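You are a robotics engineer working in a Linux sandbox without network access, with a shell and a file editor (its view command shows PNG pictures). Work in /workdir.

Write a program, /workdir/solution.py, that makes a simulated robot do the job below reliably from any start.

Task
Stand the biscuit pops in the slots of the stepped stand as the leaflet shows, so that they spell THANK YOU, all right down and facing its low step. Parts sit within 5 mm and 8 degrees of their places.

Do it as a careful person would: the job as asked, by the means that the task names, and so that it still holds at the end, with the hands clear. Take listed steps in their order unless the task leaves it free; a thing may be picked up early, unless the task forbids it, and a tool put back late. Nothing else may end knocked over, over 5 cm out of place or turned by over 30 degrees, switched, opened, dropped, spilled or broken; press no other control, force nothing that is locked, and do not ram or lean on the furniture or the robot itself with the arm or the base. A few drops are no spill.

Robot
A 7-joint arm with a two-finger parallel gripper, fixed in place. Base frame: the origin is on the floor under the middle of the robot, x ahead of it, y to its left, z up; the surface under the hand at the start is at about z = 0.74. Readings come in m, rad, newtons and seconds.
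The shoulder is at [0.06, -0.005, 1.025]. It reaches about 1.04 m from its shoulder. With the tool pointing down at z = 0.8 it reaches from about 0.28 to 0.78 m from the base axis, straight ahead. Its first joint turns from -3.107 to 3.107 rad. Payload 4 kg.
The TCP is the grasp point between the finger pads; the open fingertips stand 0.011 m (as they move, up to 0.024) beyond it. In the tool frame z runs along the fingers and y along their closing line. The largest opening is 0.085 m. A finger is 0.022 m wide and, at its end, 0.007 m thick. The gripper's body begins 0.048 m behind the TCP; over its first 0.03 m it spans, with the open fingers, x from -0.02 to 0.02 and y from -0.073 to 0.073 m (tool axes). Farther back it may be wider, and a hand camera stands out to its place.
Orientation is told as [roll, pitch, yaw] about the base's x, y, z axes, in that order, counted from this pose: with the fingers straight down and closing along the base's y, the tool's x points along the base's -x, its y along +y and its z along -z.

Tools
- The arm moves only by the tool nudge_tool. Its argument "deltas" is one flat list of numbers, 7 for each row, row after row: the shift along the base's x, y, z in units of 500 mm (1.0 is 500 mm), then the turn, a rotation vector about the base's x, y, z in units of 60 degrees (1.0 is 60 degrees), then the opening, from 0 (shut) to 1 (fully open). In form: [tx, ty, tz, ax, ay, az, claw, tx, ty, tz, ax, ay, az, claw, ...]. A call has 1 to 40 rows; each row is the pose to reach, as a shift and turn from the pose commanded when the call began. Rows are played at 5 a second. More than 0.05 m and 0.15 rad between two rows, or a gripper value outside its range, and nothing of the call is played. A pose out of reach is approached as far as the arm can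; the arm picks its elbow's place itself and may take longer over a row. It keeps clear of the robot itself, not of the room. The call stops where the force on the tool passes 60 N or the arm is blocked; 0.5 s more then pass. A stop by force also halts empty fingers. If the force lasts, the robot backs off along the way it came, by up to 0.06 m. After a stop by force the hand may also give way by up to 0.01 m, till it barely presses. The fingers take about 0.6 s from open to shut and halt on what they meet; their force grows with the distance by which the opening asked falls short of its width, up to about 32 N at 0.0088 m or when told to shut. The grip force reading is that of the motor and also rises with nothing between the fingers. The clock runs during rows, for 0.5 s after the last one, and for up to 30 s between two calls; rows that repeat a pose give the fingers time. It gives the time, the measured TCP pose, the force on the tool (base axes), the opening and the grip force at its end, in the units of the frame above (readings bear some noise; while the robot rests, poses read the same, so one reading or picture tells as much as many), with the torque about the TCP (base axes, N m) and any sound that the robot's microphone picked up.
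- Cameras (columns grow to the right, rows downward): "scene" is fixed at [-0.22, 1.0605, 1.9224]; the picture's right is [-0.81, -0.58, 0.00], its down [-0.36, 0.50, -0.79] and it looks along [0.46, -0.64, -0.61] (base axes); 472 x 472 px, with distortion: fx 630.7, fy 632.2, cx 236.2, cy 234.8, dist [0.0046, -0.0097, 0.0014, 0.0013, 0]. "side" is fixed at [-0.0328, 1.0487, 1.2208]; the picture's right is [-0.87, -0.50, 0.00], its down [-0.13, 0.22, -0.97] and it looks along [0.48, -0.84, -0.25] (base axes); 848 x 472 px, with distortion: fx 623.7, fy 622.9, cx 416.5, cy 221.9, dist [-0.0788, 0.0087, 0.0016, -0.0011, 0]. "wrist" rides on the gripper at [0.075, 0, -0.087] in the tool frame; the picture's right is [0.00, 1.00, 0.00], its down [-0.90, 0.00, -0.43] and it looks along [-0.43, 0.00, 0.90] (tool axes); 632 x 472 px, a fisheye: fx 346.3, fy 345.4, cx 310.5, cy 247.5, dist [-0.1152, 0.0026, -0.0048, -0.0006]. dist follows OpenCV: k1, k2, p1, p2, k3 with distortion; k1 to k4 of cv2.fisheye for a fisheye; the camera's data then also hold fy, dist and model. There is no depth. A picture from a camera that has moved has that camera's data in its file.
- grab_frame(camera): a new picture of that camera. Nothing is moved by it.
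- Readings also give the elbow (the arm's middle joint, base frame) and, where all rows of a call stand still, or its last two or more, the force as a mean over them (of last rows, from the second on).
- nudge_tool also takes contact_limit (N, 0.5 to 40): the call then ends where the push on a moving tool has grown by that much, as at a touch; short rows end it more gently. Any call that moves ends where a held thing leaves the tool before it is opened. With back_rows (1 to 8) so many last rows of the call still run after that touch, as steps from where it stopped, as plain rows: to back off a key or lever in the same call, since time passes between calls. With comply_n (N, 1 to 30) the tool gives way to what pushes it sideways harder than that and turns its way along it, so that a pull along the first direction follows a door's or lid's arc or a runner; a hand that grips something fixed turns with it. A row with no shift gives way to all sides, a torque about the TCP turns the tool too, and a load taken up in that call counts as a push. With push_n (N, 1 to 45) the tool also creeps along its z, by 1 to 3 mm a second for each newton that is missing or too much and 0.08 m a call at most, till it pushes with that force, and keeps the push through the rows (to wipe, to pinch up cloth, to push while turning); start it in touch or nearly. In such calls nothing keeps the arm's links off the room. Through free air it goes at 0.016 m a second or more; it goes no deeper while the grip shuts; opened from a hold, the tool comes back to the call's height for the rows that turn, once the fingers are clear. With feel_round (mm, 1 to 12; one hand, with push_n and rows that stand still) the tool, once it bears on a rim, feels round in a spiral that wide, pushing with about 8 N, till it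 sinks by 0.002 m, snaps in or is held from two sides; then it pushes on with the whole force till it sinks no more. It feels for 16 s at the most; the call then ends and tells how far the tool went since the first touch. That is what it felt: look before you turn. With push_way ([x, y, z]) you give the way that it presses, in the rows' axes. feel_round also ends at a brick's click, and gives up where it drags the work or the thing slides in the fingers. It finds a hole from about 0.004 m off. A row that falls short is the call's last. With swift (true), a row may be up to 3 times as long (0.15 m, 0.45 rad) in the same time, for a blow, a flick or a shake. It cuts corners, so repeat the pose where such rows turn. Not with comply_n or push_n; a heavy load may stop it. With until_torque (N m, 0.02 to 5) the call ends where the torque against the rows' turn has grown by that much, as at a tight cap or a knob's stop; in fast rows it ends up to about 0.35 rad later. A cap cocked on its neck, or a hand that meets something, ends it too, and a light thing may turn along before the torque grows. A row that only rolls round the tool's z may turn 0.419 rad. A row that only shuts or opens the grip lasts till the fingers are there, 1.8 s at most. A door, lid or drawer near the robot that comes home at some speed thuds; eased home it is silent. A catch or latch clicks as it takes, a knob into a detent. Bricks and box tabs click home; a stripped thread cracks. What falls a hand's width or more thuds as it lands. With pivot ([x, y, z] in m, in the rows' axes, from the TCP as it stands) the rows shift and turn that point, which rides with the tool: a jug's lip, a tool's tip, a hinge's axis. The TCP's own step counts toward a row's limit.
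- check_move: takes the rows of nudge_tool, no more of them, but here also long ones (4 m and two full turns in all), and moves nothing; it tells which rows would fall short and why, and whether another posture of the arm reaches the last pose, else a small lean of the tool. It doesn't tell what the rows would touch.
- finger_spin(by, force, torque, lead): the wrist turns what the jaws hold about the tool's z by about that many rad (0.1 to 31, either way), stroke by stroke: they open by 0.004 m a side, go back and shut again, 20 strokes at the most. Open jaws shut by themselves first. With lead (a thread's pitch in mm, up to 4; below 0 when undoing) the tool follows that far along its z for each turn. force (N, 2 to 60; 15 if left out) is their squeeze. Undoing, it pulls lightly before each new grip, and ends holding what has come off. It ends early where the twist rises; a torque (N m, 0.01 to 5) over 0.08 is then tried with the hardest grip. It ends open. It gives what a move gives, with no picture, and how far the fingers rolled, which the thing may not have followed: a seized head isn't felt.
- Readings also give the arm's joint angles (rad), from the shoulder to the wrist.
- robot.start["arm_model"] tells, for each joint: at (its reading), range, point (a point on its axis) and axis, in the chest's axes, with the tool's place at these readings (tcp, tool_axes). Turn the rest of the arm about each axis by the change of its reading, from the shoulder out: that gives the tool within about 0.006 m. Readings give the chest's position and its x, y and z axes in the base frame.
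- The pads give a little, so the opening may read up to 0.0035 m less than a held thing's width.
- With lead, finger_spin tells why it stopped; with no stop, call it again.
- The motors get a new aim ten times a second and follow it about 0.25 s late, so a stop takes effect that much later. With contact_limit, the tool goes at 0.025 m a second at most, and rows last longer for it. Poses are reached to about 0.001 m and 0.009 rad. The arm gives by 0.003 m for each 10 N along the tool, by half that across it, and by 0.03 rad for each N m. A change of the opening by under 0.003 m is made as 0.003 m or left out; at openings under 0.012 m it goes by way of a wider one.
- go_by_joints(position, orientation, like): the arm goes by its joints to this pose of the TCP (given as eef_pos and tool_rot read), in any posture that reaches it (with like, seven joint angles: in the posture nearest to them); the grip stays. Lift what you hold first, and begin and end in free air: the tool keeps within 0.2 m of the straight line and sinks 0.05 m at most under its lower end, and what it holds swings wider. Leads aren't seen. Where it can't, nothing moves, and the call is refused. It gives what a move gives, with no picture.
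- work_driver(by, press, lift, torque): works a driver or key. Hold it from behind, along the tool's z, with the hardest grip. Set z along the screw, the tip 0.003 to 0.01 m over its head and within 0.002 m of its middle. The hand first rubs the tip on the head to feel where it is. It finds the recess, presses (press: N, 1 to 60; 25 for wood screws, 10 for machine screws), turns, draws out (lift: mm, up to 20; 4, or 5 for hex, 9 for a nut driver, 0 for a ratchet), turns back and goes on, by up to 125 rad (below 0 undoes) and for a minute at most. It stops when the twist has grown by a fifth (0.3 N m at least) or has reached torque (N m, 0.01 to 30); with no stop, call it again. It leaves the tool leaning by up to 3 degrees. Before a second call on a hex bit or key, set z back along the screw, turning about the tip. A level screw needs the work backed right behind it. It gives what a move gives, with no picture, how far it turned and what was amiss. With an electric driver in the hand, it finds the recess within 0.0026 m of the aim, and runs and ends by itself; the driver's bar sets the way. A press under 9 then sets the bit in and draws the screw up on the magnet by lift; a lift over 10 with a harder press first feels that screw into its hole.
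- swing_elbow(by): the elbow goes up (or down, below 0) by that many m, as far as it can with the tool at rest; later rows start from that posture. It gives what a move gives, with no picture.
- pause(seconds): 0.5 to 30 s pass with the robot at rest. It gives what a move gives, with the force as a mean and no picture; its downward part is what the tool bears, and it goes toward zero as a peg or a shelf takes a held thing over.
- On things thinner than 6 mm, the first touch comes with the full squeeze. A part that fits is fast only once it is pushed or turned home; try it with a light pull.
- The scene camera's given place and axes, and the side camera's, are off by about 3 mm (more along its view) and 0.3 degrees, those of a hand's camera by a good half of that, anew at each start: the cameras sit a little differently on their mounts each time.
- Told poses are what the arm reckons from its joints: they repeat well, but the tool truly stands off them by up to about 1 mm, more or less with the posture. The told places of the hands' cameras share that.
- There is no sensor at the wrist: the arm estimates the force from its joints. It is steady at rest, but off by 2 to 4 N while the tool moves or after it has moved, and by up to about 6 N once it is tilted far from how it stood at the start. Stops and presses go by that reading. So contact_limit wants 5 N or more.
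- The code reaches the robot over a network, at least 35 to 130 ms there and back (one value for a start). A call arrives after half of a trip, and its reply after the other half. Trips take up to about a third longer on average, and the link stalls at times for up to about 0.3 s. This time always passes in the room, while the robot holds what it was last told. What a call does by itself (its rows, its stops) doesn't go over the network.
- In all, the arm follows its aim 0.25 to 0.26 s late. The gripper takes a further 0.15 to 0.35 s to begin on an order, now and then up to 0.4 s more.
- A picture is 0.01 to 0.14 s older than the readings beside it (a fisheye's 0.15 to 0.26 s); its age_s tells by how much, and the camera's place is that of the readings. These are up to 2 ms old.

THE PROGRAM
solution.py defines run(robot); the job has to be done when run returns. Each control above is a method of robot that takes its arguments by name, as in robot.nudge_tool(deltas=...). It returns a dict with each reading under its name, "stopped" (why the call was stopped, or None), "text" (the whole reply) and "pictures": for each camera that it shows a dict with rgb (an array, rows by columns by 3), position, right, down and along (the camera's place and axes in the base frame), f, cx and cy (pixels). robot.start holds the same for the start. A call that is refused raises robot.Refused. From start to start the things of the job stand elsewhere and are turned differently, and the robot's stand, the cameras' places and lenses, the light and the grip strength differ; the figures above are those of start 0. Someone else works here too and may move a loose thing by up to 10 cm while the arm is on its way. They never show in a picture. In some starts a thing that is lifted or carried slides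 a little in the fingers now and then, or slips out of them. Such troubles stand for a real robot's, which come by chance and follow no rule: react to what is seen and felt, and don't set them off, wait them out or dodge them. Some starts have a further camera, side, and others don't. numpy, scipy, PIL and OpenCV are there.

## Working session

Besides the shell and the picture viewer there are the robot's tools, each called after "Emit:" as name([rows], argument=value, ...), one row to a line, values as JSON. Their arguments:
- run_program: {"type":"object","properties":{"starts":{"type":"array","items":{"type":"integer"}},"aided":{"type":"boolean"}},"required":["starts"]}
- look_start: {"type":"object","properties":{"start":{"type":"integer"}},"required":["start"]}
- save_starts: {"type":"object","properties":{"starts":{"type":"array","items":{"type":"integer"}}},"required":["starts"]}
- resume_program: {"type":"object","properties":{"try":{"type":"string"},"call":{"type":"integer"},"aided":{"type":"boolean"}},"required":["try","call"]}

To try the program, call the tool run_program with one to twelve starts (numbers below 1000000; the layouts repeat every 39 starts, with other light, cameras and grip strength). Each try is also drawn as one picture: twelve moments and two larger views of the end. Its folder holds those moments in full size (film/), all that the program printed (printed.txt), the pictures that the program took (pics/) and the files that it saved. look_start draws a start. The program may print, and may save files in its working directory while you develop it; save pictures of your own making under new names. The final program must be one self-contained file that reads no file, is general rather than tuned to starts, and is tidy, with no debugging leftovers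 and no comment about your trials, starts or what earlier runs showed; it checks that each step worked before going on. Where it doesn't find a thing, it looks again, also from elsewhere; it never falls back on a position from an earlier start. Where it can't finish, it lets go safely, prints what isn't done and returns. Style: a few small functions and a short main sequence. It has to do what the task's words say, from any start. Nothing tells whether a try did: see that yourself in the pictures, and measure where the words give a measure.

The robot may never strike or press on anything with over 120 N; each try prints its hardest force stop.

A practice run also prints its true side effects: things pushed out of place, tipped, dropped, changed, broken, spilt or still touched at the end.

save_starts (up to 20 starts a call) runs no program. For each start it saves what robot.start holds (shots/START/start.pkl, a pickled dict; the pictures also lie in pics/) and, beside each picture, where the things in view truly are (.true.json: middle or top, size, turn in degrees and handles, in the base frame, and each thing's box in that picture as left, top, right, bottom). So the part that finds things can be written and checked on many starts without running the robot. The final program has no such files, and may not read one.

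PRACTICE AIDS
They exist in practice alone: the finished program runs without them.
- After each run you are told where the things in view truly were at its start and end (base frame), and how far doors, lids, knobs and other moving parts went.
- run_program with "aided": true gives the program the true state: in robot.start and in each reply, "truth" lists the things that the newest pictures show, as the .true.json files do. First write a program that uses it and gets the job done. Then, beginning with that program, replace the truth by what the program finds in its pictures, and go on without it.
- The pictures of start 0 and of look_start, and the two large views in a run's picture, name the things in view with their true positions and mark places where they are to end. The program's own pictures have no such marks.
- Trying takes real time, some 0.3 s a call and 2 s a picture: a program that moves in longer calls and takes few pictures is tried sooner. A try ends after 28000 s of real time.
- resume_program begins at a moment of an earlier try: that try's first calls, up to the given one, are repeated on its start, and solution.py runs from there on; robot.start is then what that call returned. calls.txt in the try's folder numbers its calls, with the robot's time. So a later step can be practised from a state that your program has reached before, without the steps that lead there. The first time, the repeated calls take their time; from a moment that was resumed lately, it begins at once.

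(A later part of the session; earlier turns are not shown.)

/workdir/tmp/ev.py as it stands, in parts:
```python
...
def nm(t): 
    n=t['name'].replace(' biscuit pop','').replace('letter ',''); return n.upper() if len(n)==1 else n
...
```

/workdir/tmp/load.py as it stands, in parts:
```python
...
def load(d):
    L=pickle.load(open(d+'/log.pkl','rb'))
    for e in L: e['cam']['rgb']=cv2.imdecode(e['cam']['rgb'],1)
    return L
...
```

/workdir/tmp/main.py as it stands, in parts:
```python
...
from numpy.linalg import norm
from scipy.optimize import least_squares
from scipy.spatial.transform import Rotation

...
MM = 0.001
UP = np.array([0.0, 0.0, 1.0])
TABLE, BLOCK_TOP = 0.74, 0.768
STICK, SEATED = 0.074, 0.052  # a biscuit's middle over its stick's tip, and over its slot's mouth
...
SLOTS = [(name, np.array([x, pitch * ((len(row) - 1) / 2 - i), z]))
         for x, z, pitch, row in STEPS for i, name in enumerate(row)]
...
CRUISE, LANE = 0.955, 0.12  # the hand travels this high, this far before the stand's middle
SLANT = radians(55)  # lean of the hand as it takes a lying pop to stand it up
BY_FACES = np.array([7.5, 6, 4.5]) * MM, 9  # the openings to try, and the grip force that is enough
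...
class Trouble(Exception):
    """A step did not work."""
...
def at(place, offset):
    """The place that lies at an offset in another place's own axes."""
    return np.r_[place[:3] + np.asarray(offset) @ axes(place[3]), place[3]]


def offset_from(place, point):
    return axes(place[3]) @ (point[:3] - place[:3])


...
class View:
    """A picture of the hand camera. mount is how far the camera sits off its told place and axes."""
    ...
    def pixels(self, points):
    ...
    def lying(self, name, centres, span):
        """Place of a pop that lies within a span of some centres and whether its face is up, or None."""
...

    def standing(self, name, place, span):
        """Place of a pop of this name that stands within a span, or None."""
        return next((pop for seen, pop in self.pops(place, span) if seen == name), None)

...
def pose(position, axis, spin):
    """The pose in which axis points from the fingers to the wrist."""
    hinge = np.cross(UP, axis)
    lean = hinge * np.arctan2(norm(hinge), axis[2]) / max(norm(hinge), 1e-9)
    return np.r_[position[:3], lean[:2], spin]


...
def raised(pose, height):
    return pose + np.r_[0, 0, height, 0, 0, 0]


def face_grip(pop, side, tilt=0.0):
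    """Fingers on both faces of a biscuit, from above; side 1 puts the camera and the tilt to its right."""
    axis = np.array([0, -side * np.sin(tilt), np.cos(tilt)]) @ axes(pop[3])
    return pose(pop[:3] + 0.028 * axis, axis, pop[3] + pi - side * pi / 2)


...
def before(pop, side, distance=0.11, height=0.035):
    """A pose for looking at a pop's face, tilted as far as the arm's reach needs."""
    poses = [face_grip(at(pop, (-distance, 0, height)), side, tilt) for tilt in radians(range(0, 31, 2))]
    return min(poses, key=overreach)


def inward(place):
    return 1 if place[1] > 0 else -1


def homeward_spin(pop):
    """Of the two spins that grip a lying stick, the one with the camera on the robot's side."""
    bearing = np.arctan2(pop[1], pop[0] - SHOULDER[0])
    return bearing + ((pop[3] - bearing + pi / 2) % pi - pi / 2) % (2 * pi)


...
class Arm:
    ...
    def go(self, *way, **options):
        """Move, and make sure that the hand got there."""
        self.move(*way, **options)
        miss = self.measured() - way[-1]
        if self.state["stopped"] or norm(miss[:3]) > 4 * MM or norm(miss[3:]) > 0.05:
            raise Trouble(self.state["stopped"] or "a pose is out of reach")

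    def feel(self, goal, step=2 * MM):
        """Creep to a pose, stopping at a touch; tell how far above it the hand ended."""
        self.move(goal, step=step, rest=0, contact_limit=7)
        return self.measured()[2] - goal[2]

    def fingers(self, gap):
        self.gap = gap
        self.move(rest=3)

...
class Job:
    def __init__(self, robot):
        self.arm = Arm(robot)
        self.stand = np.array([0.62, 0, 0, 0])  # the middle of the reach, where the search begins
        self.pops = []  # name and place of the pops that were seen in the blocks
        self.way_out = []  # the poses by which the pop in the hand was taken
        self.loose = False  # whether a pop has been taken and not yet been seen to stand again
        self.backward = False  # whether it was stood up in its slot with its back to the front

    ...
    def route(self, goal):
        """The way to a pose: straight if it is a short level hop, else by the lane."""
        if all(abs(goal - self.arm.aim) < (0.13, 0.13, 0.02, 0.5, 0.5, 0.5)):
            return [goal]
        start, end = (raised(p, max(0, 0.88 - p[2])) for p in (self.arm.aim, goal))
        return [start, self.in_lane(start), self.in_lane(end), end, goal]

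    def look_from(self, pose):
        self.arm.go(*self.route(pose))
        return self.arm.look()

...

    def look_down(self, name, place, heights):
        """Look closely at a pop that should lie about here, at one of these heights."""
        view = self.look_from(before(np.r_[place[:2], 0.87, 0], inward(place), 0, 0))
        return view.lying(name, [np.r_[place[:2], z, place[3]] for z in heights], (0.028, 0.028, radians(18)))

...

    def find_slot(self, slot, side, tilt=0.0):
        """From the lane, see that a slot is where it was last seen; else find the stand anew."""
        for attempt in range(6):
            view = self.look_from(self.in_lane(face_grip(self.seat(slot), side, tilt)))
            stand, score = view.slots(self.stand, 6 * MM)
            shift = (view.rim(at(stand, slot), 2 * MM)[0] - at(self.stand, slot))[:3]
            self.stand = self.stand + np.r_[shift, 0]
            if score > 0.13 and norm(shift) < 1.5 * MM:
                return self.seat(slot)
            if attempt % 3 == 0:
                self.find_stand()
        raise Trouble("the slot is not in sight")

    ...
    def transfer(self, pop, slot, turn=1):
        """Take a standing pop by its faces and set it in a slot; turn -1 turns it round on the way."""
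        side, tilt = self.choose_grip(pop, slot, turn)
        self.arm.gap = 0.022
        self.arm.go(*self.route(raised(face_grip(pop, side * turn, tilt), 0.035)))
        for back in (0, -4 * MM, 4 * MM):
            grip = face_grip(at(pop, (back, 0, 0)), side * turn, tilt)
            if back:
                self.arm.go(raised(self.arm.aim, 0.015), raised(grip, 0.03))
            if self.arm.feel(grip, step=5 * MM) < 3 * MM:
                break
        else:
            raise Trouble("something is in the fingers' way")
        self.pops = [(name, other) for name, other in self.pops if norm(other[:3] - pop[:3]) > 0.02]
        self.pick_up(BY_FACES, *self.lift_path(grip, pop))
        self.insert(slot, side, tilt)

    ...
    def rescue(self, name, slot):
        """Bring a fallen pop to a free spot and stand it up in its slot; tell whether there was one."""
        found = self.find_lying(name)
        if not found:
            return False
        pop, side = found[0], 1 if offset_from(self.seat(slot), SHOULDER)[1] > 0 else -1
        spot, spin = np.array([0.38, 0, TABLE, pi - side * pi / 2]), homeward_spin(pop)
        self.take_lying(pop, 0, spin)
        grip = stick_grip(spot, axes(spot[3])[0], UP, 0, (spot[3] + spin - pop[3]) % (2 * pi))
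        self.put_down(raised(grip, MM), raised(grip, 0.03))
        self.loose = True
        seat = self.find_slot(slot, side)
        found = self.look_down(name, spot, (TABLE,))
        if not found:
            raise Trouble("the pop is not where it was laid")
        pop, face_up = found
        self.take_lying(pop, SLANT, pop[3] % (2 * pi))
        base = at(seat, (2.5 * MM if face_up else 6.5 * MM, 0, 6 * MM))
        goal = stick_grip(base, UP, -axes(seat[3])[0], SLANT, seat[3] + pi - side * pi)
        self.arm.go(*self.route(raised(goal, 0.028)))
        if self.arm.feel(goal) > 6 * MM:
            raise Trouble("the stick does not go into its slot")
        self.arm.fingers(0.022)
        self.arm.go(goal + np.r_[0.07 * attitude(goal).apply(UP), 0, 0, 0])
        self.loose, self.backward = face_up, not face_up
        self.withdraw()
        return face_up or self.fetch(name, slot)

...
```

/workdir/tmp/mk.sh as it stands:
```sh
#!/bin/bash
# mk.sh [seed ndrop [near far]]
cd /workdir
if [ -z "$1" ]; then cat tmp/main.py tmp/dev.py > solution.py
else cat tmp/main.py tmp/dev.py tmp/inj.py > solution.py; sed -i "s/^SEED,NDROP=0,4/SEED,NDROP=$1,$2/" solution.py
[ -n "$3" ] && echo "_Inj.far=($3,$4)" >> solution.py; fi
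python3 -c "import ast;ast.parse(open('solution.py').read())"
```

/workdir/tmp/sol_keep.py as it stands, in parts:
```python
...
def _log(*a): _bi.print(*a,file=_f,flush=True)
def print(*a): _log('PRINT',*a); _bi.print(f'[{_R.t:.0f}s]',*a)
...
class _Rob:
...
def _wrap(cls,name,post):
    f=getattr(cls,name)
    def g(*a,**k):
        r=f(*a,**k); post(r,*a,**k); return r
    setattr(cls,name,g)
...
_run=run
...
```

```bash
cd /workdir && cat tmp/load.py tmp/inj.py && cat > tmp/e1.py <<'E'
from ev import *
tiles=[]
for r,n in (('runs/030_start16','K'),('runs/030_start18','flower')):
    L=load(r)
    for i,e in enumerate(L):
        if 'find_lying' not in e['tag']: continue
        for t in e['truth']:
            if 'biscuit' in t['name'] and nm(t)==n and t['tilt']>20:
                print(r,i,{k:v for k,v in t.items() if k not in('name',)})
                v=View(e['cam'],e['mount']); u,w=v.pixels(np.array(t['centre'])); u,w=int(u),int(w)
                im=cv2.copyMakeBorder(e['cam']['rgb'],80,80,80,80,cv2.BORDER_CONSTANT)
                if 0<=u<632 and 0<=w<472: tiles.append(cv2.resize(im[w:w+160,u:u+160],None,fx=2,fy=2))
while len(tiles)%4: tiles.append(tiles[0]*0)
cv2.imwrite('tmp/e1.png',np.vstack([np.hstack(tiles[i:i+4]) for i in range(0,len(tiles),4)])[...,::-1])
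E
python3 tmp/e1.py
```

```text
import pickle,cv2,glob,numpy as np
def load(d):
    L=pickle.load(open(d+'/log.pkl','rb'))
    for e in L: e['cam']['rgb']=cv2.imdecode(e['cam']['rgb'],1)
    return L
def bgr(e): return np.ascontiguousarray(e['cam']['rgb'][...,::-1])

# ---- injected drops ----
class _Inj: left=None; rng=None; which=(); tried=set(); far=(0.05,0.55)
_nt=_Rob.nudge_tool
def _nudge(s,**k):
    D=np.array(k['deltas']).reshape(-1,7)
    if _Inj.left is not None and _J.arm.holding() and 'contact_limit' not in k:
        cum=np.cumsum(norm(np.diff(np.r_[np.zeros((1,3)),D[:,:3]*.5],axis=0),axis=1))
        if cum[-1]>_Inj.left:
            i=int(np.argmax(cum>_Inj.left)); _Inj.left=None
            D=np.r_[D,D[-1:],D[-1:],D[-1:]][:i+3]; g=D[0,6]; D[i:,6]=0.25
            D=np.r_[D,D[-1:],D[-1:],D[-1:],D[-1:],D[-1:]]; D[-4:,6]=g
            o=dict(_nt(s,deltas=D.ravel().tolist())); o['stopped']='INJECTED DROP at '+str(np.round(o['eef_pos'],2)); return o
        _Inj.left-=cum[-1]
    return _nt(s,**k)
_Rob.nudge_tool=_nudge
_fill=Job.fill
def _fill2(j,name,slot):
    k=[i for i,(n,s) in enumerate(SLOTS) if s is slot][0]
    _Inj.left=_Inj.rng.uniform(*_Inj.far) if k in _Inj.which else None
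    _log('=== FILL',k,name,_Inj.left); _fill(j,name,slot)
Job.fill=_fill2
def _fl(r,j,name):
    T=[(t['name'][:8],t['centre'],t['yaw'],t['tilt']) for t in _R.truth if 'biscuit' in t['name'] and t['tilt']>8]
    _log('FOUND',name,r,T); print('found',name,r and (np.round(r[0][:2],3).tolist(),round(np.degrees(r[0][3])),r[1]),T if not r else '')
_wrap(Job,'find_lying',_fl)
def _dev(robot):
    _Inj.rng=np.random.default_rng(int(abs(sum(robot.start['joint angles']))*1e4)+SEED)
    _Inj.which=set(_Inj.rng.choice(13,NDROP,replace=False).tolist())
    _run(robot)
SEED,NDROP=0,4
runs/030_start16 37 {'centre': [0.45, -0.127, 0.768], 'size': [0.044, 0.011, 0.096], 'yaw': 67.0, 'tilt': 105, 'foot_top_z': [0.734, 0.802]}
runs/030_start16 38 {'centre': [0.45, -0.127, 0.768], 'size': [0.044, 0.011, 0.096], 'yaw': 67.0, 'tilt': 105, 'foot_top_z': [0.734, 0.802]}
runs/030_start16 39 {'centre': [0.45, -0.127, 0.768], 'size': [0.044, 0.011, 0.096], 'yaw': 67.0, 'tilt': 105, 'foot_top_z': [0.734, 0.802]}
runs/030_start16 40 {'centre': [0.45, -0.127, 0.768], 'size': [0.044, 0.011, 0.096], 'yaw': 67.0, 'tilt': 105, 'foot_top_z': [0.734, 0.802]}
runs/030_start16 41 {'centre': [0.45, -0.127, 0.768], 'size': [0.044, 0.011, 0.096], 'yaw': 67.0, 'tilt': 105, 'foot_top_z': [0.734, 0.802]}
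runs/030_start16 42 {'centre': [0.45, -0.127, 0.768], 'size': [0.044, 0.011, 0.096], 'yaw': 67.0, 'tilt': 105, 'foot_top_z': [0.734, 0.802]}
runs/030_start16 43 {'centre': [0.45, -0.127, 0.768], 'size': [0.044, 0.011, 0.096], 'yaw': 67.0, 'tilt': 105, 'foot_top_z': [0.734, 0.802]}
runs/030_start16 44 {'centre': [0.45, -0.127, 0.768], 'size': [0.044, 0.011, 0.096], 'yaw': 67.0, 'tilt': 105, 'foot_top_z': [0.734, 0.802]}
runs/030_start16 45 {'centre': [0.45, -0.127, 0.768], 'size': [0.044, 0.011, 0.096], 'yaw': 67.0, 'tilt': 105, 'foot_top_z': [0.734, 0.802]}
runs/030_start18 13 {'centre': [0.323, -0.136, 0.755], 'size': [0.044, 0.009, 0.094], 'yaw': 16.0, 'tilt': 76, 'foot_top_z': [0.722, 0.788]}
runs/030_start18 14 {'centre': [0.323, -0.136, 0.755], 'size': [0.044, 0.009, 0.094], 'yaw': 16.0, 'tilt': 76, 'foot_top_z': [0.722, 0.788]}
runs/030_start18 15 {'centre': [0.323, -0.136, 0.755], 'size': [0.044, 0.009, 0.094], 'yaw': 16.0, 'tilt': 76, 'foot_top_z': [0.722, 0.788]}
runs/030_start18 16 {'centre': [0.323, -0.136, 0.755], 'size': [0.044, 0.009, 0.094], 'yaw': 16.0, 'tilt': 76, 'foot_top_z': [0.722, 0.788]}
runs/030_start18 17 {'centre': [0.323, -0.136, 0.755], 'size': [0.044, 0.009, 0.094], 'yaw': 16.0, 'tilt': 76, 'foot_top_z': [0.722, 0.788]}
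runs/030_start18 18 {'centre': [0.323, -0.136, 0.755], 'size': [0.044, 0.009, 0.094], 'yaw': 16.0, 'tilt': 76, 'foot_top_z': [0.722, 0.788]}
runs/030_start18 19 {'centre': [0.323, -0.136, 0.755], 'size': [0.044, 0.009, 0.094], 'yaw': 16.0, 'tilt': 76, 'foot_top_z': [0.722, 0.788]}
runs/030_start18 20 {'centre': [0.323, -0.136, 0.755], 'size': [0.044, 0.009, 0.094], 'yaw': 16.0, 'tilt': 76, 'foot_top_z': [0.722, 0.788]}
runs/030_start18 21 {'centre': [0.323, -0.136, 0.755], 'size': [0.044, 0.009, 0.094], 'yaw': 16.0, 'tilt': 76, 'foot_top_z': [0.722, 0.788]}
```

View /workdir/tmp/e1.png

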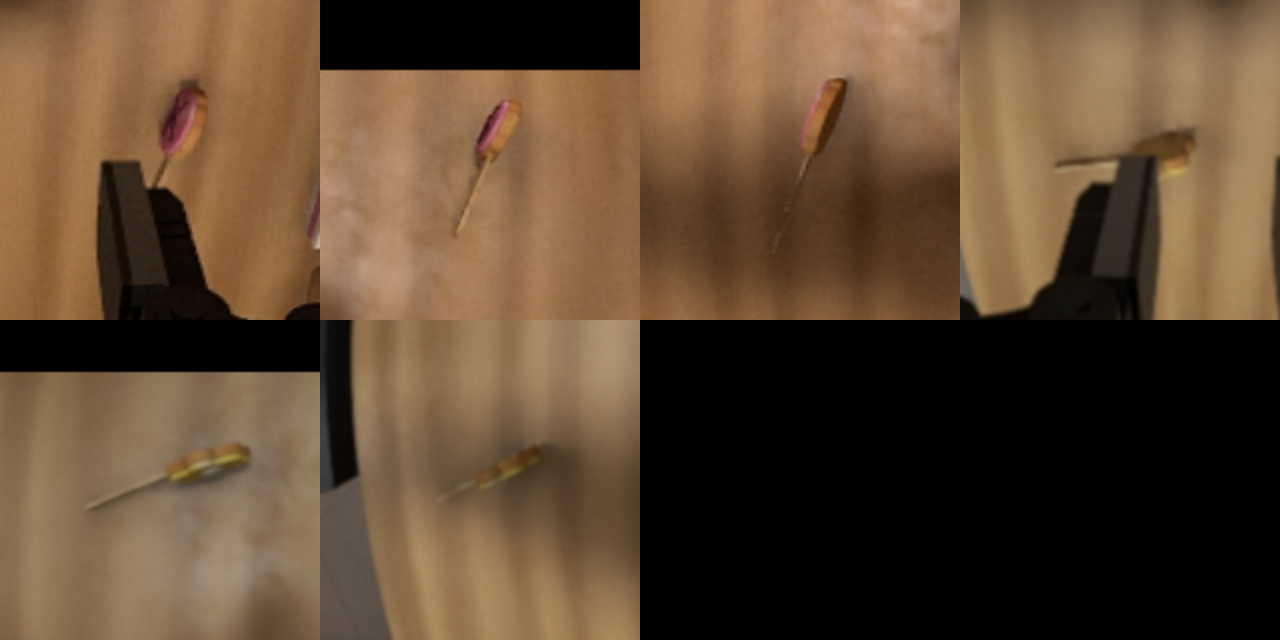

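```bash
cd /workdir && ls runs | wc -l; grep -l "left the tool" runs/*/out.txt runs/*/printed.txt runs/*/calls.txt 2>/dev/null; echo; grep -H "left the tool" runs/*/out.txt | grep -v PRINT | cut -c1-130; echo; grep -H "slipped" runs/*/printed.txt | head -20
```

```text
70
runs/008_start16/out.txt
runs/009_start8/out.txt
runs/023_start106/out.txt
runs/030_start16/out.txt
runs/030_start18/out.txt
runs/023_start106/printed.txt
runs/030_start16/printed.txt
runs/030_start18/printed.txt

runs/008_start16/out.txt:stopped in row 5: the held thing left the tool; the commanded pose is now the measured one [ 0.47  -0.177
runs/009_start8/out.txt:stopped in row 12: the held thing left the tool; the commanded pose is now the measured one [ 0.42   0.205
runs/023_start106/out.txt:  #270 t626.3 move 3 p [0.3801, -0.0276, 0.7638] F [0.8, 2.8, -2.0] T [-0.22, -0.1, -0.08] o 0.0073 42.5
runs/023_start106/out.txt:  #515 t1271.9 move 20 p [0.4429, -0.1989, 0.9543] F [-0.2, 0.7, -2.1] T [-0.08, -0.14, 0.0] o 0.0081 0.
runs/023_start106/out.txt:  #708 t1734.6 move 7 p [0.5007, 0.0145, 0.8377] F [-2.4, -0.4, -0.8] T [-0.01, -0.85, 0.0] o 0.0084 2.3
runs/030_start16/out.txt:  #162 t304.7 go 20 p [0.5227, -0.0056, 0.9552] F [-0.9, 1.3, 0.9] T [-0.02, -0.27, 0.14] o 0.0058 0.0 j 
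runs/030_start18/out.txt:  #44 t91.9 go 17 p [0.4838, -0.1262, 0.9555] F [1.8, -0.6, 1.4] T [0.06, 0.19, 0.01] o 0.0115 0.0 j [-0.

runs/023_start106/printed.txt:[629s] K: the pop slipped out
```

```bash
cd /workdir && cat > tmp/e2.py <<'E'
from ev import *
for r in sorted(glob.glob('runs/*')):
    if not os.path.exists(r+'/log.pkl'): continue
    try: L=pickle.load(open(r+'/log.pkl','rb'))
    except Exception: continue
    seen=set(); out=[]
    for e in L:
        if not isinstance(e,dict) or 'find_lying' not in e.get('tag','') or not e.get('truth'): continue
        for t in e['truth']:
            if isinstance(t,dict) and 'biscuit' in t['name'] and t['tilt']>20:
                k=(nm(t),round(t['centre'][0],1),round(t['centre'][1],1))
                if k not in seen: seen.add(k); out.append(f"{nm(t)}{t['centre']}t{t['tilt']}")
    if out: print(r[5:],*out)
E
python3 tmp/e2.py
```

```text
010_start4 flower[0.729, 0.141, 0.745]t90 K[0.372, 0.865, 0.006]t90
013_start105 flower[0.401, -0.293, 0.745]t90 T[0.621, 0.153, 0.855]t90 A[0.445, -0.272, 0.746]t90 heart[0.428, -0.238, 0.745]t90
013_start4 N[0.462, -0.236, 0.746]t90 U[0.477, -0.04, 0.746]t90 heart[0.413, 0.022, 0.744]t90
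023_start105 flower[0.385, -0.098, 0.745]t90 T[0.476, 0.373, 0.746]t90 H[0.452, 0.074, 0.746]t90 K[0.405, 0.573, 0.746]t90 heart[0.467, 0.416, 0.745]t90
023_start106 flower[0.395, -0.14, 0.744]t90 teddy[0.447, -0.172, 0.744]t90 flower[0.388, -0.153, 0.744]t90 K[0.439, 0.325, 0.745]t90 flower[0.38, -0.028, 0.744]t90 K[0.381, -0.021, 0.754]t90 heart[0.409, -0.199, 0.744]t90 heart[0.38, 0.03, 0.763]t90 Y[0.404, -0.118, 0.744]t84 flower[0.381, 0.068, 0.744]t90 K[0.381, 0.085, 0.754]t90 heart[0.403, 0.13, 0.763]t90 Y[0.38, 0.007, 0.749]t96 heart[0.281, 0.194, 0.744]t90 flower[0.288, 0.127, 0.744]t90 U[0.479, 0.17, 0.745]t90 U[0.381, -0.022, 0.764]t92
023_start107 T[0.492, -0.027, 0.746]t90 H[0.305, 0.144, 0.746]t90 A[0.19, -0.297, 0.746]t90 N[0.449, -0.051, 0.746]t90 K[0.325, 0.101, 0.746]t90
023_start4 T[0.472, 0.349, 0.746]t90 A[0.482, -0.062, 0.746]t90 K[0.286, 0.107, 0.746]t90 O[0.38, 0.447, 0.746]t90
026_start105 flower[0.348, -0.161, 0.745]t90 flower[0.382, 0.028, 0.745]t90 T[0.478, 0.377, 0.746]t90 H[0.38, 0.044, 0.748]t93 K[0.422, 0.622, 0.746]t90 heart[0.269, 0.408, 0.745]t90
026_start106 flower[0.349, -0.224, 0.755]t76 teddy[0.338, -0.189, 0.747]t93 K[0.255, 0.292, 0.745]t90 Y[0.373, -0.118, 0.746]t90 U[0.493, 0.232, 0.761]t109
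026_start107 T[0.413, -0.051, 0.746]t90 H[0.49, -0.1, 0.746]t90 A[0.591, -0.309, 0.774]t90 N[0.314, 0.132, 0.746]t90 K[0.468, 0.094, 0.746]t90 K[0.381, -0.025, 0.746]t90
029_start105 flower[0.431, -0.389, 0.745]t90 T[0.46, 0.363, 0.746]t90
029_start106 teddy[0.361, -0.335, 0.744]t90 H[0.53, 0.021, 0.815]t90 heart[0.384, -0.118, 0.744]t90
029_start108 A[0.574, -0.205, 0.746]t90 K[0.34, 0.181, 0.746]t90 heart[0.552, -0.001, 0.745]t90
029_start109 teddy[0.356, -0.308, 0.745]t90 A[0.439, -0.289, 0.746]t90 heart[0.491, 0.315, 0.745]t90
030_start16 K[0.45, -0.127, 0.768]t105
030_start18 flower[0.323, -0.136, 0.755]t76
```

```bash
cd /workdir && cat > tmp/e3.py <<'E'
from ev import *
def cases2():
    C=[]
    for r in sorted(glob.glob('runs/02[369]*')+glob.glob('runs/030*')):
        if not os.path.exists(r+'/log.pkl'): continue
        for i,e in enumerate(pickle.load(open(r+'/log.pkl','rb'))):
            if 'find_lying' in e['tag'] or 'look_down' in e['tag']:
                e['cam']['rgb']=cv2.imdecode(e['cam']['rgb'],1); e['id']=(r[5:],i); C.append(e)
    return C
if __name__=='__main__':
    C=cases2(); print(len(C))
    pickle.dump(C,open('tmp/cases2.pkl','wb'))
    sel=[e for e in C if e['id'] in [('030_start16',38),('030_start16',39),('030_start16',43),('030_start18',15),('030_start18',19),('030_start18',17)]]
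    tiles=[]
    for e in sel:
        v=View(e['cam'],e['mount'])
        t=cv2.GaussianBlur(v.tones,(0,0),0.8)
        b=norm(t-cv2.GaussianBlur(v.tones,(0,0),3),axis=-1)
        print(e['id'],np.percentile(b,[25,50,75])*1000)
        tiles.append(np.uint8(np.clip(b*6000,0,255)))
    cv2.imwrite('tmp/e1.png',np.vstack([np.hstack(tiles[i:i+3]) for i in (0,3)]))
E
python3 tmp/e3.py
```

```text
392
('030_start16', 38) [ 7.16 14.5  37.48]
('030_start16', 39) [ 6.35 12.72 35.62]
('030_start16', 43) [ 7.   16.89 45.71]
('030_start18', 15) [ 4.05  8.9  25.41]
('030_start18', 17) [ 3.26  6.4  18.42]
('030_start18', 19) [ 4.53 11.18 30.67]
```

View /workdir/tmp/e1.png

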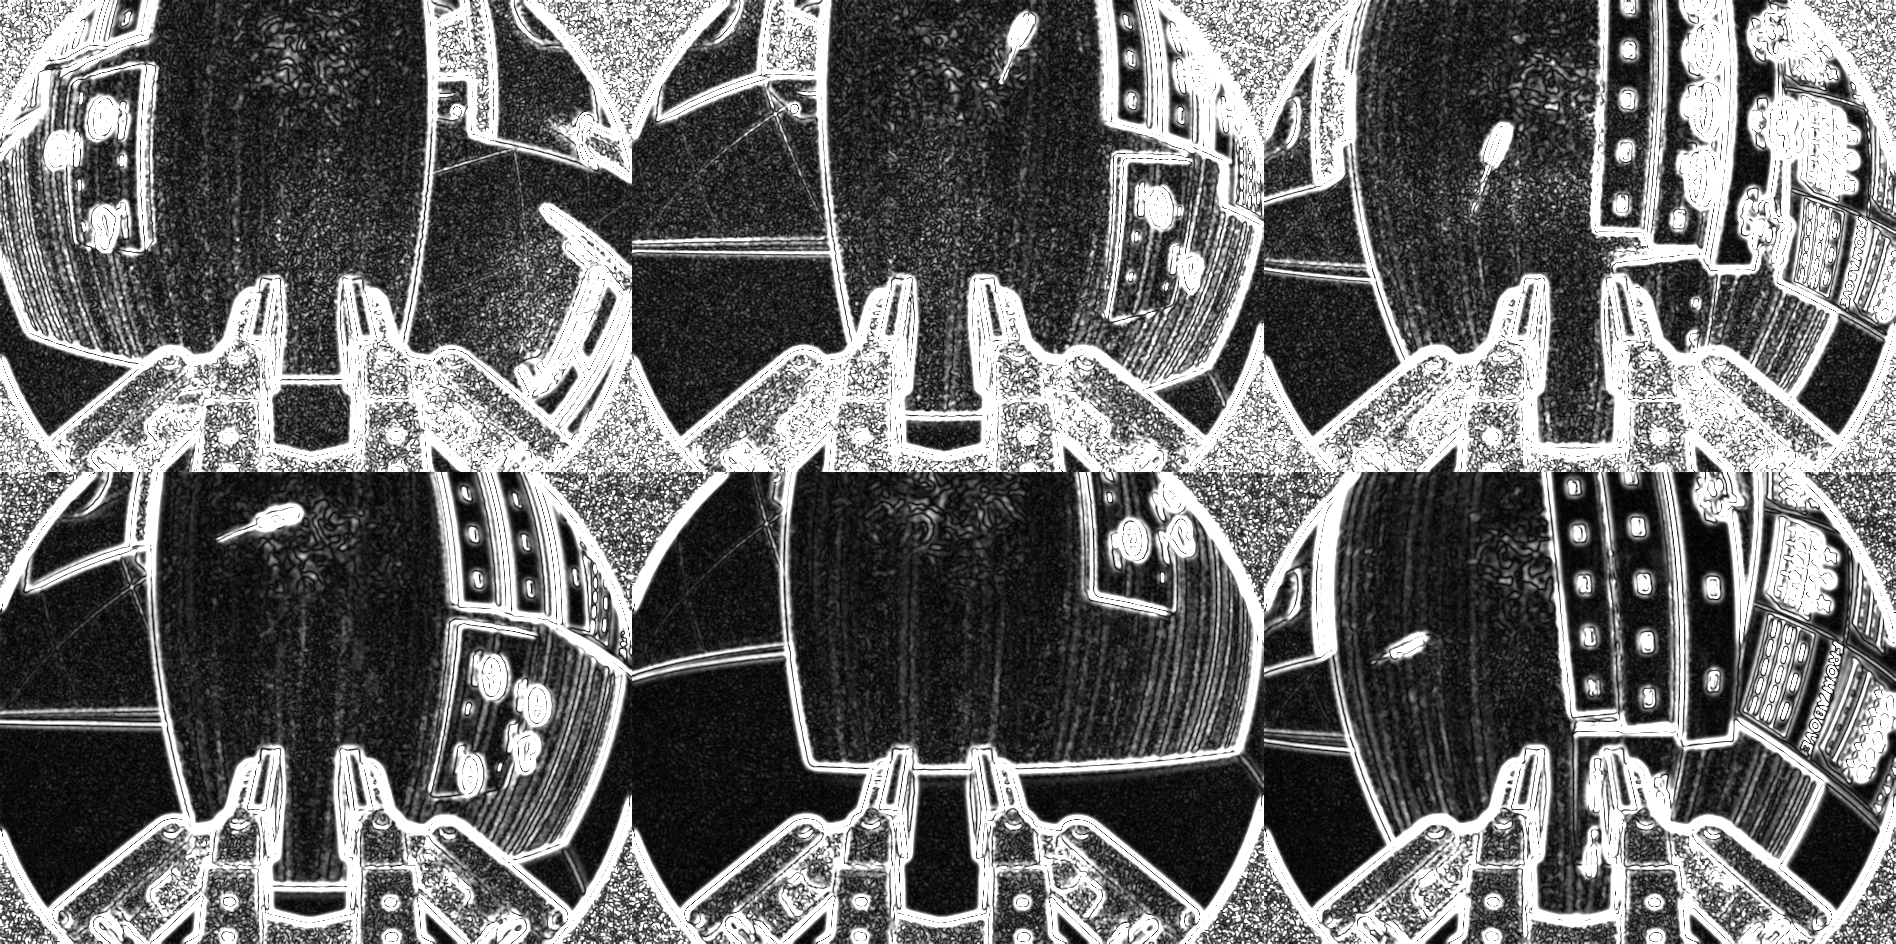

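```bash
cd /workdir && cp tmp/main.py tmp/main_v3.py && cat > tmp/e4.py <<'E'
from ev import *
from scipy import ndimage
def strays(self, centre, span, thr=0.03):
    detail = norm(cv2.GaussianBlur(self.tones, (0, 0), 0.8) - cv2.GaussianBlur(self.tones, (0, 0), 3), axis=-1)
    x, y = np.mgrid[-0.3:0.3:MM, -0.3:0.3:MM]
    grid = np.float32(np.stack([centre[0] + x, centre[1] + y, np.full_like(x, TABLE + 0.022)], -1))
    busy = cv2.remap(cv2.GaussianBlur(detail, (0, 0), 1.5), *np.float32(self.pixels(grid)), cv2.INTER_LINEAR, borderValue=1) > thr
    labels, count = ndimage.label(np.pad(busy[1:-1, 1:-1], 1, constant_values=True))
    depth = ndimage.distance_transform_edt(labels)
    out=[]
    for label in np.flatnonzero(np.bincount(labels.ravel()) > 300)[1:]:
        blob = labels == label
        points, thick = grid[blob], depth[blob]
        middle = np.average(points, 0, thick ** 4)
        axis = np.linalg.eigh(np.cov(points[:, :2].T))[1][:, 1]
        if len(points)<8000 and all(abs(middle - centre[:3])[:2] < span): out.append((np.r_[middle, np.arctan2(axis[1], axis[0])],len(points),thick.max()))
    return out
if __name__=='__main__':
  C=pickle.load(open('tmp/cases2.pkl','rb'))
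  for thr in map(float,sys.argv[1:]):
    TP=[];FP=[];miss=0; 
    for e in C:
        if 'look_down' in e['tag']: continue
        v=View(e['cam'],e['mount']); p=e['state']['eef_pos']
        P=[(0.38, y) for y in (0, 0.26, -0.26, 0.52, -0.52)] + [(0.54, y) for y in (-0.39, -0.13, 0.13, 0.39)]
        c=np.r_[min(P,key=lambda q:norm(np.subtract(q,p[:2]))),TABLE,0]
        T=[t for t in e['truth'] if 'biscuit' in t['name']]
        for s,n,d in strays(v,c,(0.22,0.16),thr):
            if norm(s[:2])<0.28: continue
            t=min(T,key=lambda t:norm(np.array(t['centre'][:2])-s[:2])); dist=norm(np.array(t['centre'][:2])-s[:2])
            if t['tilt']>20 and dist<0.06: TP.append((n,d))
            else: FP.append((e['id'],s.round(2),n,round(d,1),'near standing' if dist<0.07 else ''))
            if t['tilt']>20 and dist<0.06 and abs(t['tilt']-90)>8: print('EDGE',e['id'],s.round(3),n,round(d,1),t['centre'],t['yaw'],round(np.degrees(s[3])))
    print(thr,len(TP),np.percentile(TP,[0,5,50,95,100],axis=0).T)
    print(len(FP),'fp; near standing',sum(f[-1]!='' for f in FP))
    for f in FP:
        if not f[-1] and f[3]>5: print(f)
E
python3 tmp/e4.py 0.03 0.024
```

```text
EDGE ('023_start106', 165) [0.39 0.03 0.76 1.55] 3249 10.3 [0.38, 0.049, 0.749] 179.0 89
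EDGE ('026_start106', 15) [ 0.34 -0.2   0.76  1.77] 946 11.0 [0.349, -0.224, 0.755] 101.0 101
EDGE ('026_start106', 19) [ 0.35 -0.2   0.76  1.85] 2523 20.6 [0.349, -0.224, 0.755] 101.0 106
EDGE ('026_start106', 109) [0.47 0.23 0.76 1.72] 6209 24.7 [0.493, 0.232, 0.761] 97.0 99
EDGE ('026_start106', 115) [0.48 0.23 0.76 1.71] 6146 24.6 [0.5, 0.235, 0.762] 98.0 98
EDGE ('026_start106', 121) [0.48 0.23 0.76 1.71] 6138 24.3 [0.501, 0.236, 0.762] 99.0 98
EDGE ('026_start106', 127) [0.48 0.23 0.76 1.72] 6125 24.6 [0.499, 0.237, 0.762] 100.0 98
EDGE ('030_start16', 39) [ 0.46 -0.11  0.76  1.2 ] 1328 12.5 [0.45, -0.127, 0.768] 67.0 69
EDGE ('030_start16', 43) [ 0.46 -0.1   0.76  1.13] 1287 13.6 [0.45, -0.127, 0.768] 67.0 65
EDGE ('030_start18', 15) [ 0.35 -0.13  0.76 -2.81] 1469 13.9 [0.323, -0.136, 0.755] 16.0 -161
EDGE ('030_start18', 19) [ 0.35 -0.13  0.76 -2.85] 1119 12.1 [0.323, -0.136, 0.755] 16.0 -163
0.03 127 [[ 331.    471.3  1287.   6134.1  6838.  ]
 [   5.      5.1     8.49   24.67   25.63]]
234 fp; near standing 196
(('023_start105', 104), array([ 0.53, -0.19,  0.76,  1.55]), 3319, np.float64(10.0), '')
(('023_start105', 105), array([ 0.53, -0.19,  0.76,  1.55]), 3269, np.float64(10.0), '')
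(('023_start106', 223), array([ 0.55, -0.25,  0.76,  1.17]), 3468, np.float64(10.4), '')
(('023_start106', 225), array([ 0.54, -0.25,  0.76,  1.17]), 3487, np.float64(10.4), '')
(('023_start106', 229), array([0.53, 0.19, 0.76, 1.64]), 3409, np.float64(10.0), '')
(('023_start106', 230), array([0.53, 0.19, 0.76, 1.65]), 3343, np.float64(10.0), '')
(('023_start4', 70), array([ 0.55, -0.13,  0.76,  1.58]), 2683, np.float64(10.0), '')
(('026_start106', 19), array([ 0.49, -0.04,  0.76,  1.58]), 404, np.float64(5.4), '')
(('026_start106', 19), array([ 0.57, -0.1 ,  0.76,  1.46]), 325, np.float64(8.5), '')
(('026_start106', 19), array([ 0.57, -0.04,  0.76,  1.66]), 362, np.float64(9.1), '')
(('026_start106', 19), array([ 0.57, -0.16,  0.76,  1.59]), 315, np.float64(8.9), '')
(('026_start106', 19), array([ 0.64, -0.14,  0.76,  1.64]), 412, np.float64(10.0), '')
(('026_start106', 19), array([ 0.64, -0.04,  0.76,  1.57]), 399, np.float64(9.0), '')
(('026_start107', 62), array([ 0.61, -0.46,  0.76, -3.13]), 321, np.float64(5.4), '')
(('029_start106', 38), array([ 0.53, -0.45,  0.76,  2.94]), 327, np.float64(5.1), '')
(('029_start106', 39), array([ 0.49, -0.04,  0.76,  1.57]), 380, np.float64(5.1), '')
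(('029_start109', 39), array([0.21, 0.28, 0.76, 1.58]), 572, np.float64(5.8), '')
(('029_start109', 76), array([0.53, 0.24, 0.76, 1.64]), 6625, np.float64(12.0), '')
(('030_start16', 42), array([ 0.64, -0.46,  0.76, -3.01]), 472, np.float64(6.0), '')
(('030_start16', 43), array([ 0.59, -0.17,  0.76,  1.57]), 327, np.float64(8.9), '')
(('030_start18', 17), array([ 0.21, -0.43,  0.76,  1.55]), 367, np.float64(5.1), '')
(('030_start18', 19), array([ 0.69, -0.07,  0.76,  1.72]), 391, np.float64(9.2), '')
EDGE ('023_start106', 165) [0.39 0.03 0.76 1.55] 3953 11.0 [0.38, 0.049, 0.749] 179.0 89
EDGE ('026_start106', 15) [ 0.34 -0.2   0.76  1.76] 1030 11.7 [0.349, -0.224, 0.755] 101.0 101
EDGE ('026_start106', 19) [ 0.35 -0.2   0.76  1.85] 2772 22.0 [0.349, -0.224, 0.755] 101.0 106
EDGE ('026_start106', 121) [0.48 0.23 0.76 1.7 ] 7071 25.0 [0.501, 0.236, 0.762] 99.0 97
EDGE ('026_start106', 127) [0.48 0.23 0.76 1.71] 7073 25.1 [0.499, 0.237, 0.762] 100.0 98
EDGE ('030_start16', 39) [ 0.46 -0.11  0.76  1.2 ] 1516 13.4 [0.45, -0.127, 0.768] 67.0 68
EDGE ('030_start16', 43) [ 0.46 -0.1   0.76  1.14] 1435 14.2 [0.45, -0.127, 0.768] 67.0 65
EDGE ('030_start18', 15) [ 0.35 -0.13  0.76 -2.81] 1660 14.3 [0.323, -0.136, 0.755] 16.0 -161
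EDGE ('030_start18', 19) [ 0.35 -0.13  0.76 -2.87] 1289 13.0 [0.323, -0.136, 0.755] 16.0 -164
0.024 107 [[ 305.    381.1  1971.   4265.8  7073.  ]
 [   5.83    6.49   10.05   25.06   26.  ]]
254 fp; near standing 200
(('023_start105', 29), array([0.56, 0.11, 0.76, 1.62]), 317, np.float64(9.2), '')
(('023_start105', 30), array([0.56, 0.11, 0.76, 1.56]), 319, np.float64(9.2), '')
(('023_start105', 33), array([0.21, 0.41, 0.76, 1.54]), 419, np.float64(6.0), '')
(('023_start105', 71), array([ 0.59, -0.36,  0.76,  2.99]), 354, np.float64(7.0), '')
(('023_start105', 72), array([ 0.59, -0.36,  0.76,  2.95]), 325, np.float64(7.0), '')
(('023_start105', 104), array([ 0.53, -0.2 ,  0.76,  1.54]), 3899, np.float64(11.0), '')
(('023_start105', 104), array([ 0.59, -0.36,  0.76,  2.99]), 375, np.float64(7.0), '')
(('023_start105', 105), array([ 0.53, -0.2 ,  0.76,  1.55]), 3785, np.float64(11.0), '')
(('023_start105', 105), array([ 0.59, -0.36,  0.76,  2.98]), 373, np.float64(7.0), '')
(('023_start106', 16), array([ 0.59, -0.14,  0.76,  1.46]), 304, np.float64(8.1), '')
(('023_start106', 35), array([ 0.59, -0.15,  0.76,  1.77]), 351, np.float64(9.2), '')
(('023_start106', 223), array([ 0.54, -0.26,  0.76,  1.18]), 4449, np.float64(11.2), '')
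(('023_start106', 225), array([ 0.54, -0.26,  0.76,  1.18]), 4491, np.float64(11.0), '')
(('023_start106', 229), array([0.53, 0.2 , 0.76, 1.66]), 4118, np.float64(10.8), '')
(('023_start106', 230), array([0.53, 0.2 , 0.76, 1.66]), 4106, np.float64(11.0), '')
(('023_start4', 70), array([ 0.55, -0.14,  0.76,  1.59]), 3581, np.float64(11.0), '')
(('026_start106', 18), array([ 0.53, -0.45,  0.76,  2.92]), 491, np.float64(6.0), '')
(('026_start106', 18), array([ 0.6 , -0.46,  0.76,  2.98]), 331, np.float64(6.0), '')
(('026_start106', 19), array([ 0.51, -0.1 ,  0.76,  1.69]), 310, np.float64(8.9), '')
(('026_start106', 19), array([ 0.57, -0.1 ,  0.76,  1.45]), 398, np.float64(9.5), '')
(('026_start106', 19), array([ 0.57, -0.04,  0.76,  1.59]), 450, np.float64(10.0), '')
(('026_start106', 19), array([ 0.57, -0.16,  0.76,  1.61]), 380, np.float64(9.8), '')
(('026_start106', 19), array([ 0.64, -0.04,  0.76,  1.54]), 495, np.float64(10.4), '')
(('026_start106', 19), array([ 0.64, -0.14,  0.76,  1.6 ]), 507, np.float64(11.0), '')
(('026_start106', 41), array([ 0.59, -0.14,  0.76,  1.4 ]), 303, np.float64(8.0), '')
(('026_start106', 46), array([ 0.59, -0.06,  0.76,  1.66]), 323, np.float64(8.1), '')
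(('026_start106', 48), array([ 0.59, -0.14,  0.76,  1.73]), 315, np.float64(9.1), '')
(('026_start107', 52), array([ 0.6 , -0.46,  0.76,  3.13]), 574, np.float64(6.1), '')
(('026_start107', 62), array([ 0.61, -0.46,  0.76,  3.12]), 651, np.float64(6.3), '')
(('026_start107', 80), array([ 0.61, -0.46,  0.76,  3.12]), 686, np.float64(7.0), '')
(('029_start105', 14), array([0.57, 0.16, 0.76, 1.41]), 312, np.float64(9.2), '')
(('029_start105', 15), array([ 0.59, -0.36,  0.76,  2.97]), 355, np.float64(7.1), '')
(('029_start105', 29), array([0.56, 0.1 , 0.76, 1.54]), 301, np.float64(9.0), '')
(('029_start106', 38), array([ 0.53, -0.45,  0.76,  2.92]), 487, np.float64(6.0), '')
(('029_start106', 38), array([ 0.6 , -0.46,  0.76,  2.98]), 342, np.float64(5.4), '')
(('029_start106', 39), array([ 0.51, -0.1 ,  0.76,  1.16]), 304, np.float64(8.9), '')
(('029_start108', 31), array([ 0.22, -0.19,  0.76,  2.43]), 372, np.float64(9.0), '')
(('029_start108', 38), array([ 0.22, -0.19,  0.76,  2.34]), 364, np.float64(9.0), '')
(('029_start108', 45), array([ 0.22, -0.19,  0.76,  2.42]), 387, np.float64(9.1), '')
(('029_start108', 52), array([ 0.22, -0.19,  0.76,  2.43]), 369, np.float64(9.1), '')
(('029_start109', 9), array([0.54, 0.06, 0.76, 1.32]), 306, np.float64(8.5), '')
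(('029_start109', 11), array([ 0.52, -0.15,  0.76,  1.47]), 309, np.float64(8.5), '')
(('029_start109', 11), array([ 0.6 , -0.15,  0.76,  1.36]), 401, np.float64(9.8), '')
(('029_start109', 40), array([ 0.52, -0.15,  0.76,  1.56]), 310, np.float64(9.0), '')
(('029_start109', 76), array([0.53, 0.25, 0.76, 1.64]), 7523, np.float64(12.0), '')
(('030_start16', 42), array([ 0.63, -0.46,  0.76,  2.68]), 1175, np.float64(7.0), '')
(('030_start16', 43), array([ 0.59, -0.17,  0.76,  1.66]), 401, np.float64(9.5), '')
(('030_start18', 18), array([ 0.6 , -0.47,  0.76, -3.13]), 341, np.float64(6.0), '')
(('030_start18', 19), array([ 0.61, -0.07,  0.76,  1.62]), 361, np.float64(9.1), '')
(('030_start18', 19), array([ 0.61, -0.13,  0.76,  1.74]), 359, np.float64(9.0), '')
(('030_start18', 19), array([ 0.62, -0.19,  0.76,  1.88]), 318, np.float64(8.1), '')
(('030_start18', 19), array([ 0.69, -0.07,  0.76,  1.64]), 475, np.float64(10.4), '')
(('030_start18', 19), array([ 0.69, -0.17,  0.76,  1.69]), 398, np.float64(8.1), '')
```

```bash
cd /workdir && python3 - <<'E'
s=open('tmp/main.py').read()
def rep(a,b,n=1):
    global s
    assert s.count(a)==n,(a,s.count(a)); s=s.replace(a,b)
rep("from scipy.optimize import least_squares\n","from scipy import ndimage\nfrom scipy.optimize import least_squares\n")
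rep('''SLANT = radians(55)''','''SPOT = np.array([0.38, 0, TABLE])  # the middle of the free table
SLANT = radians(55)''')
rep('''    def standing(self, name, place, span):''','''    def strays(self, centre, span):
        """Thickest part and long axis of each thing of a pop's size that stands out from the smooth table."""
        detail = norm(cv2.GaussianBlur(self.tones, (0, 0), 0.8) - cv2.GaussianBlur(self.tones, (0, 0), 3), axis=-1)
        x, y = np.mgrid[-0.32:0.32:MM, -0.32:0.32:MM]
        grid = np.stack([centre[0] + x, centre[1] + y, np.full_like(x, TABLE + 0.022)], -1)
        rough = cv2.remap(cv2.GaussianBlur(detail, (0, 0), 1.5), *np.float32(self.pixels(grid)), cv2.INTER_LINEAR) > 0.03
        labels, depth, found = ndimage.label(rough)[0], ndimage.distance_transform_edt(rough), []
        for label in np.flatnonzero(np.bincount(labels[rough]) > 600):
            points, thickness = grid[labels == label], depth[labels == label]
            middle, axis = np.average(points, 0, thickness ** 4), np.linalg.eigh(np.cov(points.T))[1][:, -1]
            if thickness.max() > 8 and norm(points - middle, axis=1).max() < 0.1:
                found.append(np.r_[middle, np.arctan2(axis[1], axis[0])])
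        return [place for place in found if all(abs(place - centre)[:2] < span[:2]) and norm(place[:2]) > 0.28]

    def standing(self, name, place, span):''')
rep("self.pops = []  # name and place of the pops that were seen in the blocks","self.pops = []  # name and place of the pops that were seen in the blocks; a taken one has no name")
rep("self.pops = [(name, other) for name, other in self.pops if norm(other[:3] - pop[:3]) > 0.02]",
    "self.pops = [(name if norm(other[:3] - pop[:3]) > 0.02 else None, other) for name, other in self.pops]")
a=s.index("    def look_down(self"); b=s.index("    def find_slot(self")
s=s[:a]+'''    def look_down(self, place):
        return self.look_from(before(np.r_[place[0], place[1] + 0.03 * inward(place), 0.87, 0], inward(place), 0, 0))

    def lying_near(self, name, place, heights=(TABLE,)):
        """Look closely for a pop that should lie flat about here, at one of these heights."""
        return self.look_down(place).lying(name, [np.r_[place[:2], z, 0] for z in heights], (0.04, 0.04, pi))

    def tip_over(self, glimpse):
        """Lay a pop that rests on its rim flat, with a touch of the fingertips; tell where it should lie then."""
        for pop in self.look_down(glimpse).strays(glimpse, (0.03, 0.03)):
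            way = 0.03 * np.sign(offset_from(pop, SPOT)[1])
            start, end = (pose(at(pop, (0, left, 0.029)), UP, homeward_spin(pop)) for left in (-way, 0))
            self.arm.gap = 0.012
            self.arm.go(*self.route(raised(start, 0.08)))
            if self.arm.feel(start, step=5 * MM) < 3 * MM:
                self.arm.feel(end)
            self.arm.go(raised(self.arm.aim, 0.08))
            return at(pop, (0, way, 0))
        return glimpse

    def find_lying(self, name):
        """Place of a fallen pop of this name and whether its face is up, or None."""
        for x, y in [(0.38, y) for y in (0, 0.26, -0.26, 0.52, -0.52)] + [(0.54, y) for y in (-0.39, -0.13, 0.13, 0.39)]:
            centre, span = np.array([x, y, TABLE, 0]), (0.22, 0.16, pi)
            view = self.look_from(before(centre, inward(centre), 0, 0.25))
            glimpse = view.lying(name, [centre], span)
            found = glimpse and self.lying_near(name, glimpse[0], (TABLE, BLOCK_TOP))
            for stray in view.strays(centre, span):
                if not found and all(norm(stray[:2] - pop[:2]) > 0.07 for _, pop in self.pops):
                    found = self.lying_near(name, self.tip_over(stray))
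            if found:
                return found
        return None

'''+s[b:]
rep("spot, spin = np.array([0.38, 0, TABLE, pi - side * pi / 2]), homeward_spin(pop)","spot, spin = np.r_[SPOT, pi - side * pi / 2], homeward_spin(pop)")
rep("found = self.look_down(name, spot, (TABLE,))","found = self.lying_near(name, spot)")
open('tmp/main.py','w').write(s)
E
cat > tmp/e5.py <<'E'
from ev import *
import time
C=pickle.load(open('tmp/cases2.pkl','rb'))
TP=0;FP=[];t0=time.time();n=0
for e in C:
    v=View(e['cam'],e['mount']); p=e['state']['eef_pos']
    T=[t for t in e['truth'] if 'biscuit' in t['name']]
    if 'look_down' in e['tag']:
        c=np.r_[p[:2],TABLE,0]; span=(0.03,0.03)
    else:
        P=[(0.38, y) for y in (0, 0.26, -0.26, 0.52, -0.52)] + [(0.54, y) for y in (-0.39, -0.13, 0.13, 0.39)]
        c=np.r_[min(P,key=lambda q:norm(np.subtract(q,p[:2]))),TABLE,0]; span=(0.22,0.16)
    n+=1
    for s in v.strays(c,span):
        t=min(T,key=lambda t:norm(np.array(t['centre'][:2])-s[:2])); dist=norm(np.array(t['centre'][:2])-s[:2])
        if t['tilt']>20 and dist<0.06:
            TP+=1
            if abs(t['tilt']-90)>8: print('EDGE',e['id'],s.round(3),t['centre'],t['yaw'],round(np.degrees(s[3])))
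        else: FP.append((e['id'],s.round(2),round(dist,3)))
print(TP,len(FP),max(f[2] for f in FP if f[2]<0.07),(time.time()-t0)/n)
for f in FP:
    if f[2]>0.055: print(f)
E
python3 tmp/e5.py
cat > tmp/inj2.py <<'E'

# ---- pops left on their rims ----
class _Edge: rng=None; todo=False; which=()
_ins=Job.insert
def _ins2(j,slot,side,tilt):
    if not _Edge.todo: return _ins(j,slot,side,tilt)
    _Edge.todo=False; g=_Edge.rng
    p=np.array([g.uniform(0.36,0.43),g.uniform(-0.35,0.35),0,g.uniform(-1.3,1.3)]); a=radians(40)*g.choice([-1,1])
    p[2]=TABLE+STICK*np.cos(a)+0.006
    goal=face_grip(p,side,a)
    j.arm.go(*j.route(raised(goal,0.08)),goal); j.arm.fingers(0.016); j.arm.fingers(0.03); j.arm.go(raised(goal,0.08))
    raise Trouble('INJECTED RELEASE')
Job.insert=_ins2
_fill=Job.fill
def _fill2(j,name,slot):
    k=[i for i,(n,s) in enumerate(SLOTS) if s is slot][0]
    _Edge.todo=k in _Edge.which
    _log('=== FILL',k,name); _fill(j,name,slot)
Job.fill=_fill2
def _fl(r,j,name):
    T=[(t['name'][:8],t['centre'],t['yaw'],t['tilt']) for t in _R.truth if 'biscuit' in t['name'] and t['tilt']>8]
    _log('FOUND',name,r,T); print('found',name,r and (np.round(r[0][:2],3).tolist(),round(np.degrees(r[0][3])),r[1]),T if not r else '')
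_wrap(Job,'find_lying',_fl)
_to=Job.tip_over
def _to2(j,g):
    T=lambda:[(t['centre'],t['yaw'],t['tilt']) for t in _R.truth if 'biscuit' in t['name'] and t['tilt']>8]
    print('tip over',g.round(3),T()); return _to(j,g)
Job.tip_over=_to2
def _dev(robot):
    _Edge.rng=np.random.default_rng(int(abs(sum(robot.start['joint angles']))*1e4))
    _Edge.which=set(_Edge.rng.choice(13,4,replace=False).tolist())
    _run(robot)
E
tmp/mk.sh
```

```text
EDGE ('023_start106', 165) [ 0.39  0.03  0.76 -1.59] [0.38, 0.049, 0.749] 179.0 -91
EDGE ('026_start106', 15) [ 0.34 -0.2   0.76 -1.38] [0.349, -0.224, 0.755] 101.0 -79
EDGE ('026_start106', 19) [ 0.35 -0.2   0.76  1.85] [0.349, -0.224, 0.755] 101.0 106
EDGE ('030_start16', 39) [ 0.46 -0.11  0.76 -1.94] [0.45, -0.127, 0.768] 67.0 -111
EDGE ('030_start16', 43) [ 0.46 -0.1   0.76 -2.01] [0.45, -0.127, 0.768] 67.0 -115
EDGE ('030_start18', 15) [ 0.35 -0.13  0.76 -2.81] [0.323, -0.136, 0.755] 16.0 -161
EDGE ('030_start18', 19) [ 0.35 -0.13  0.76 -2.85] [0.323, -0.136, 0.755] 16.0 -163
102 126 0.052 0.0941915153240671
```

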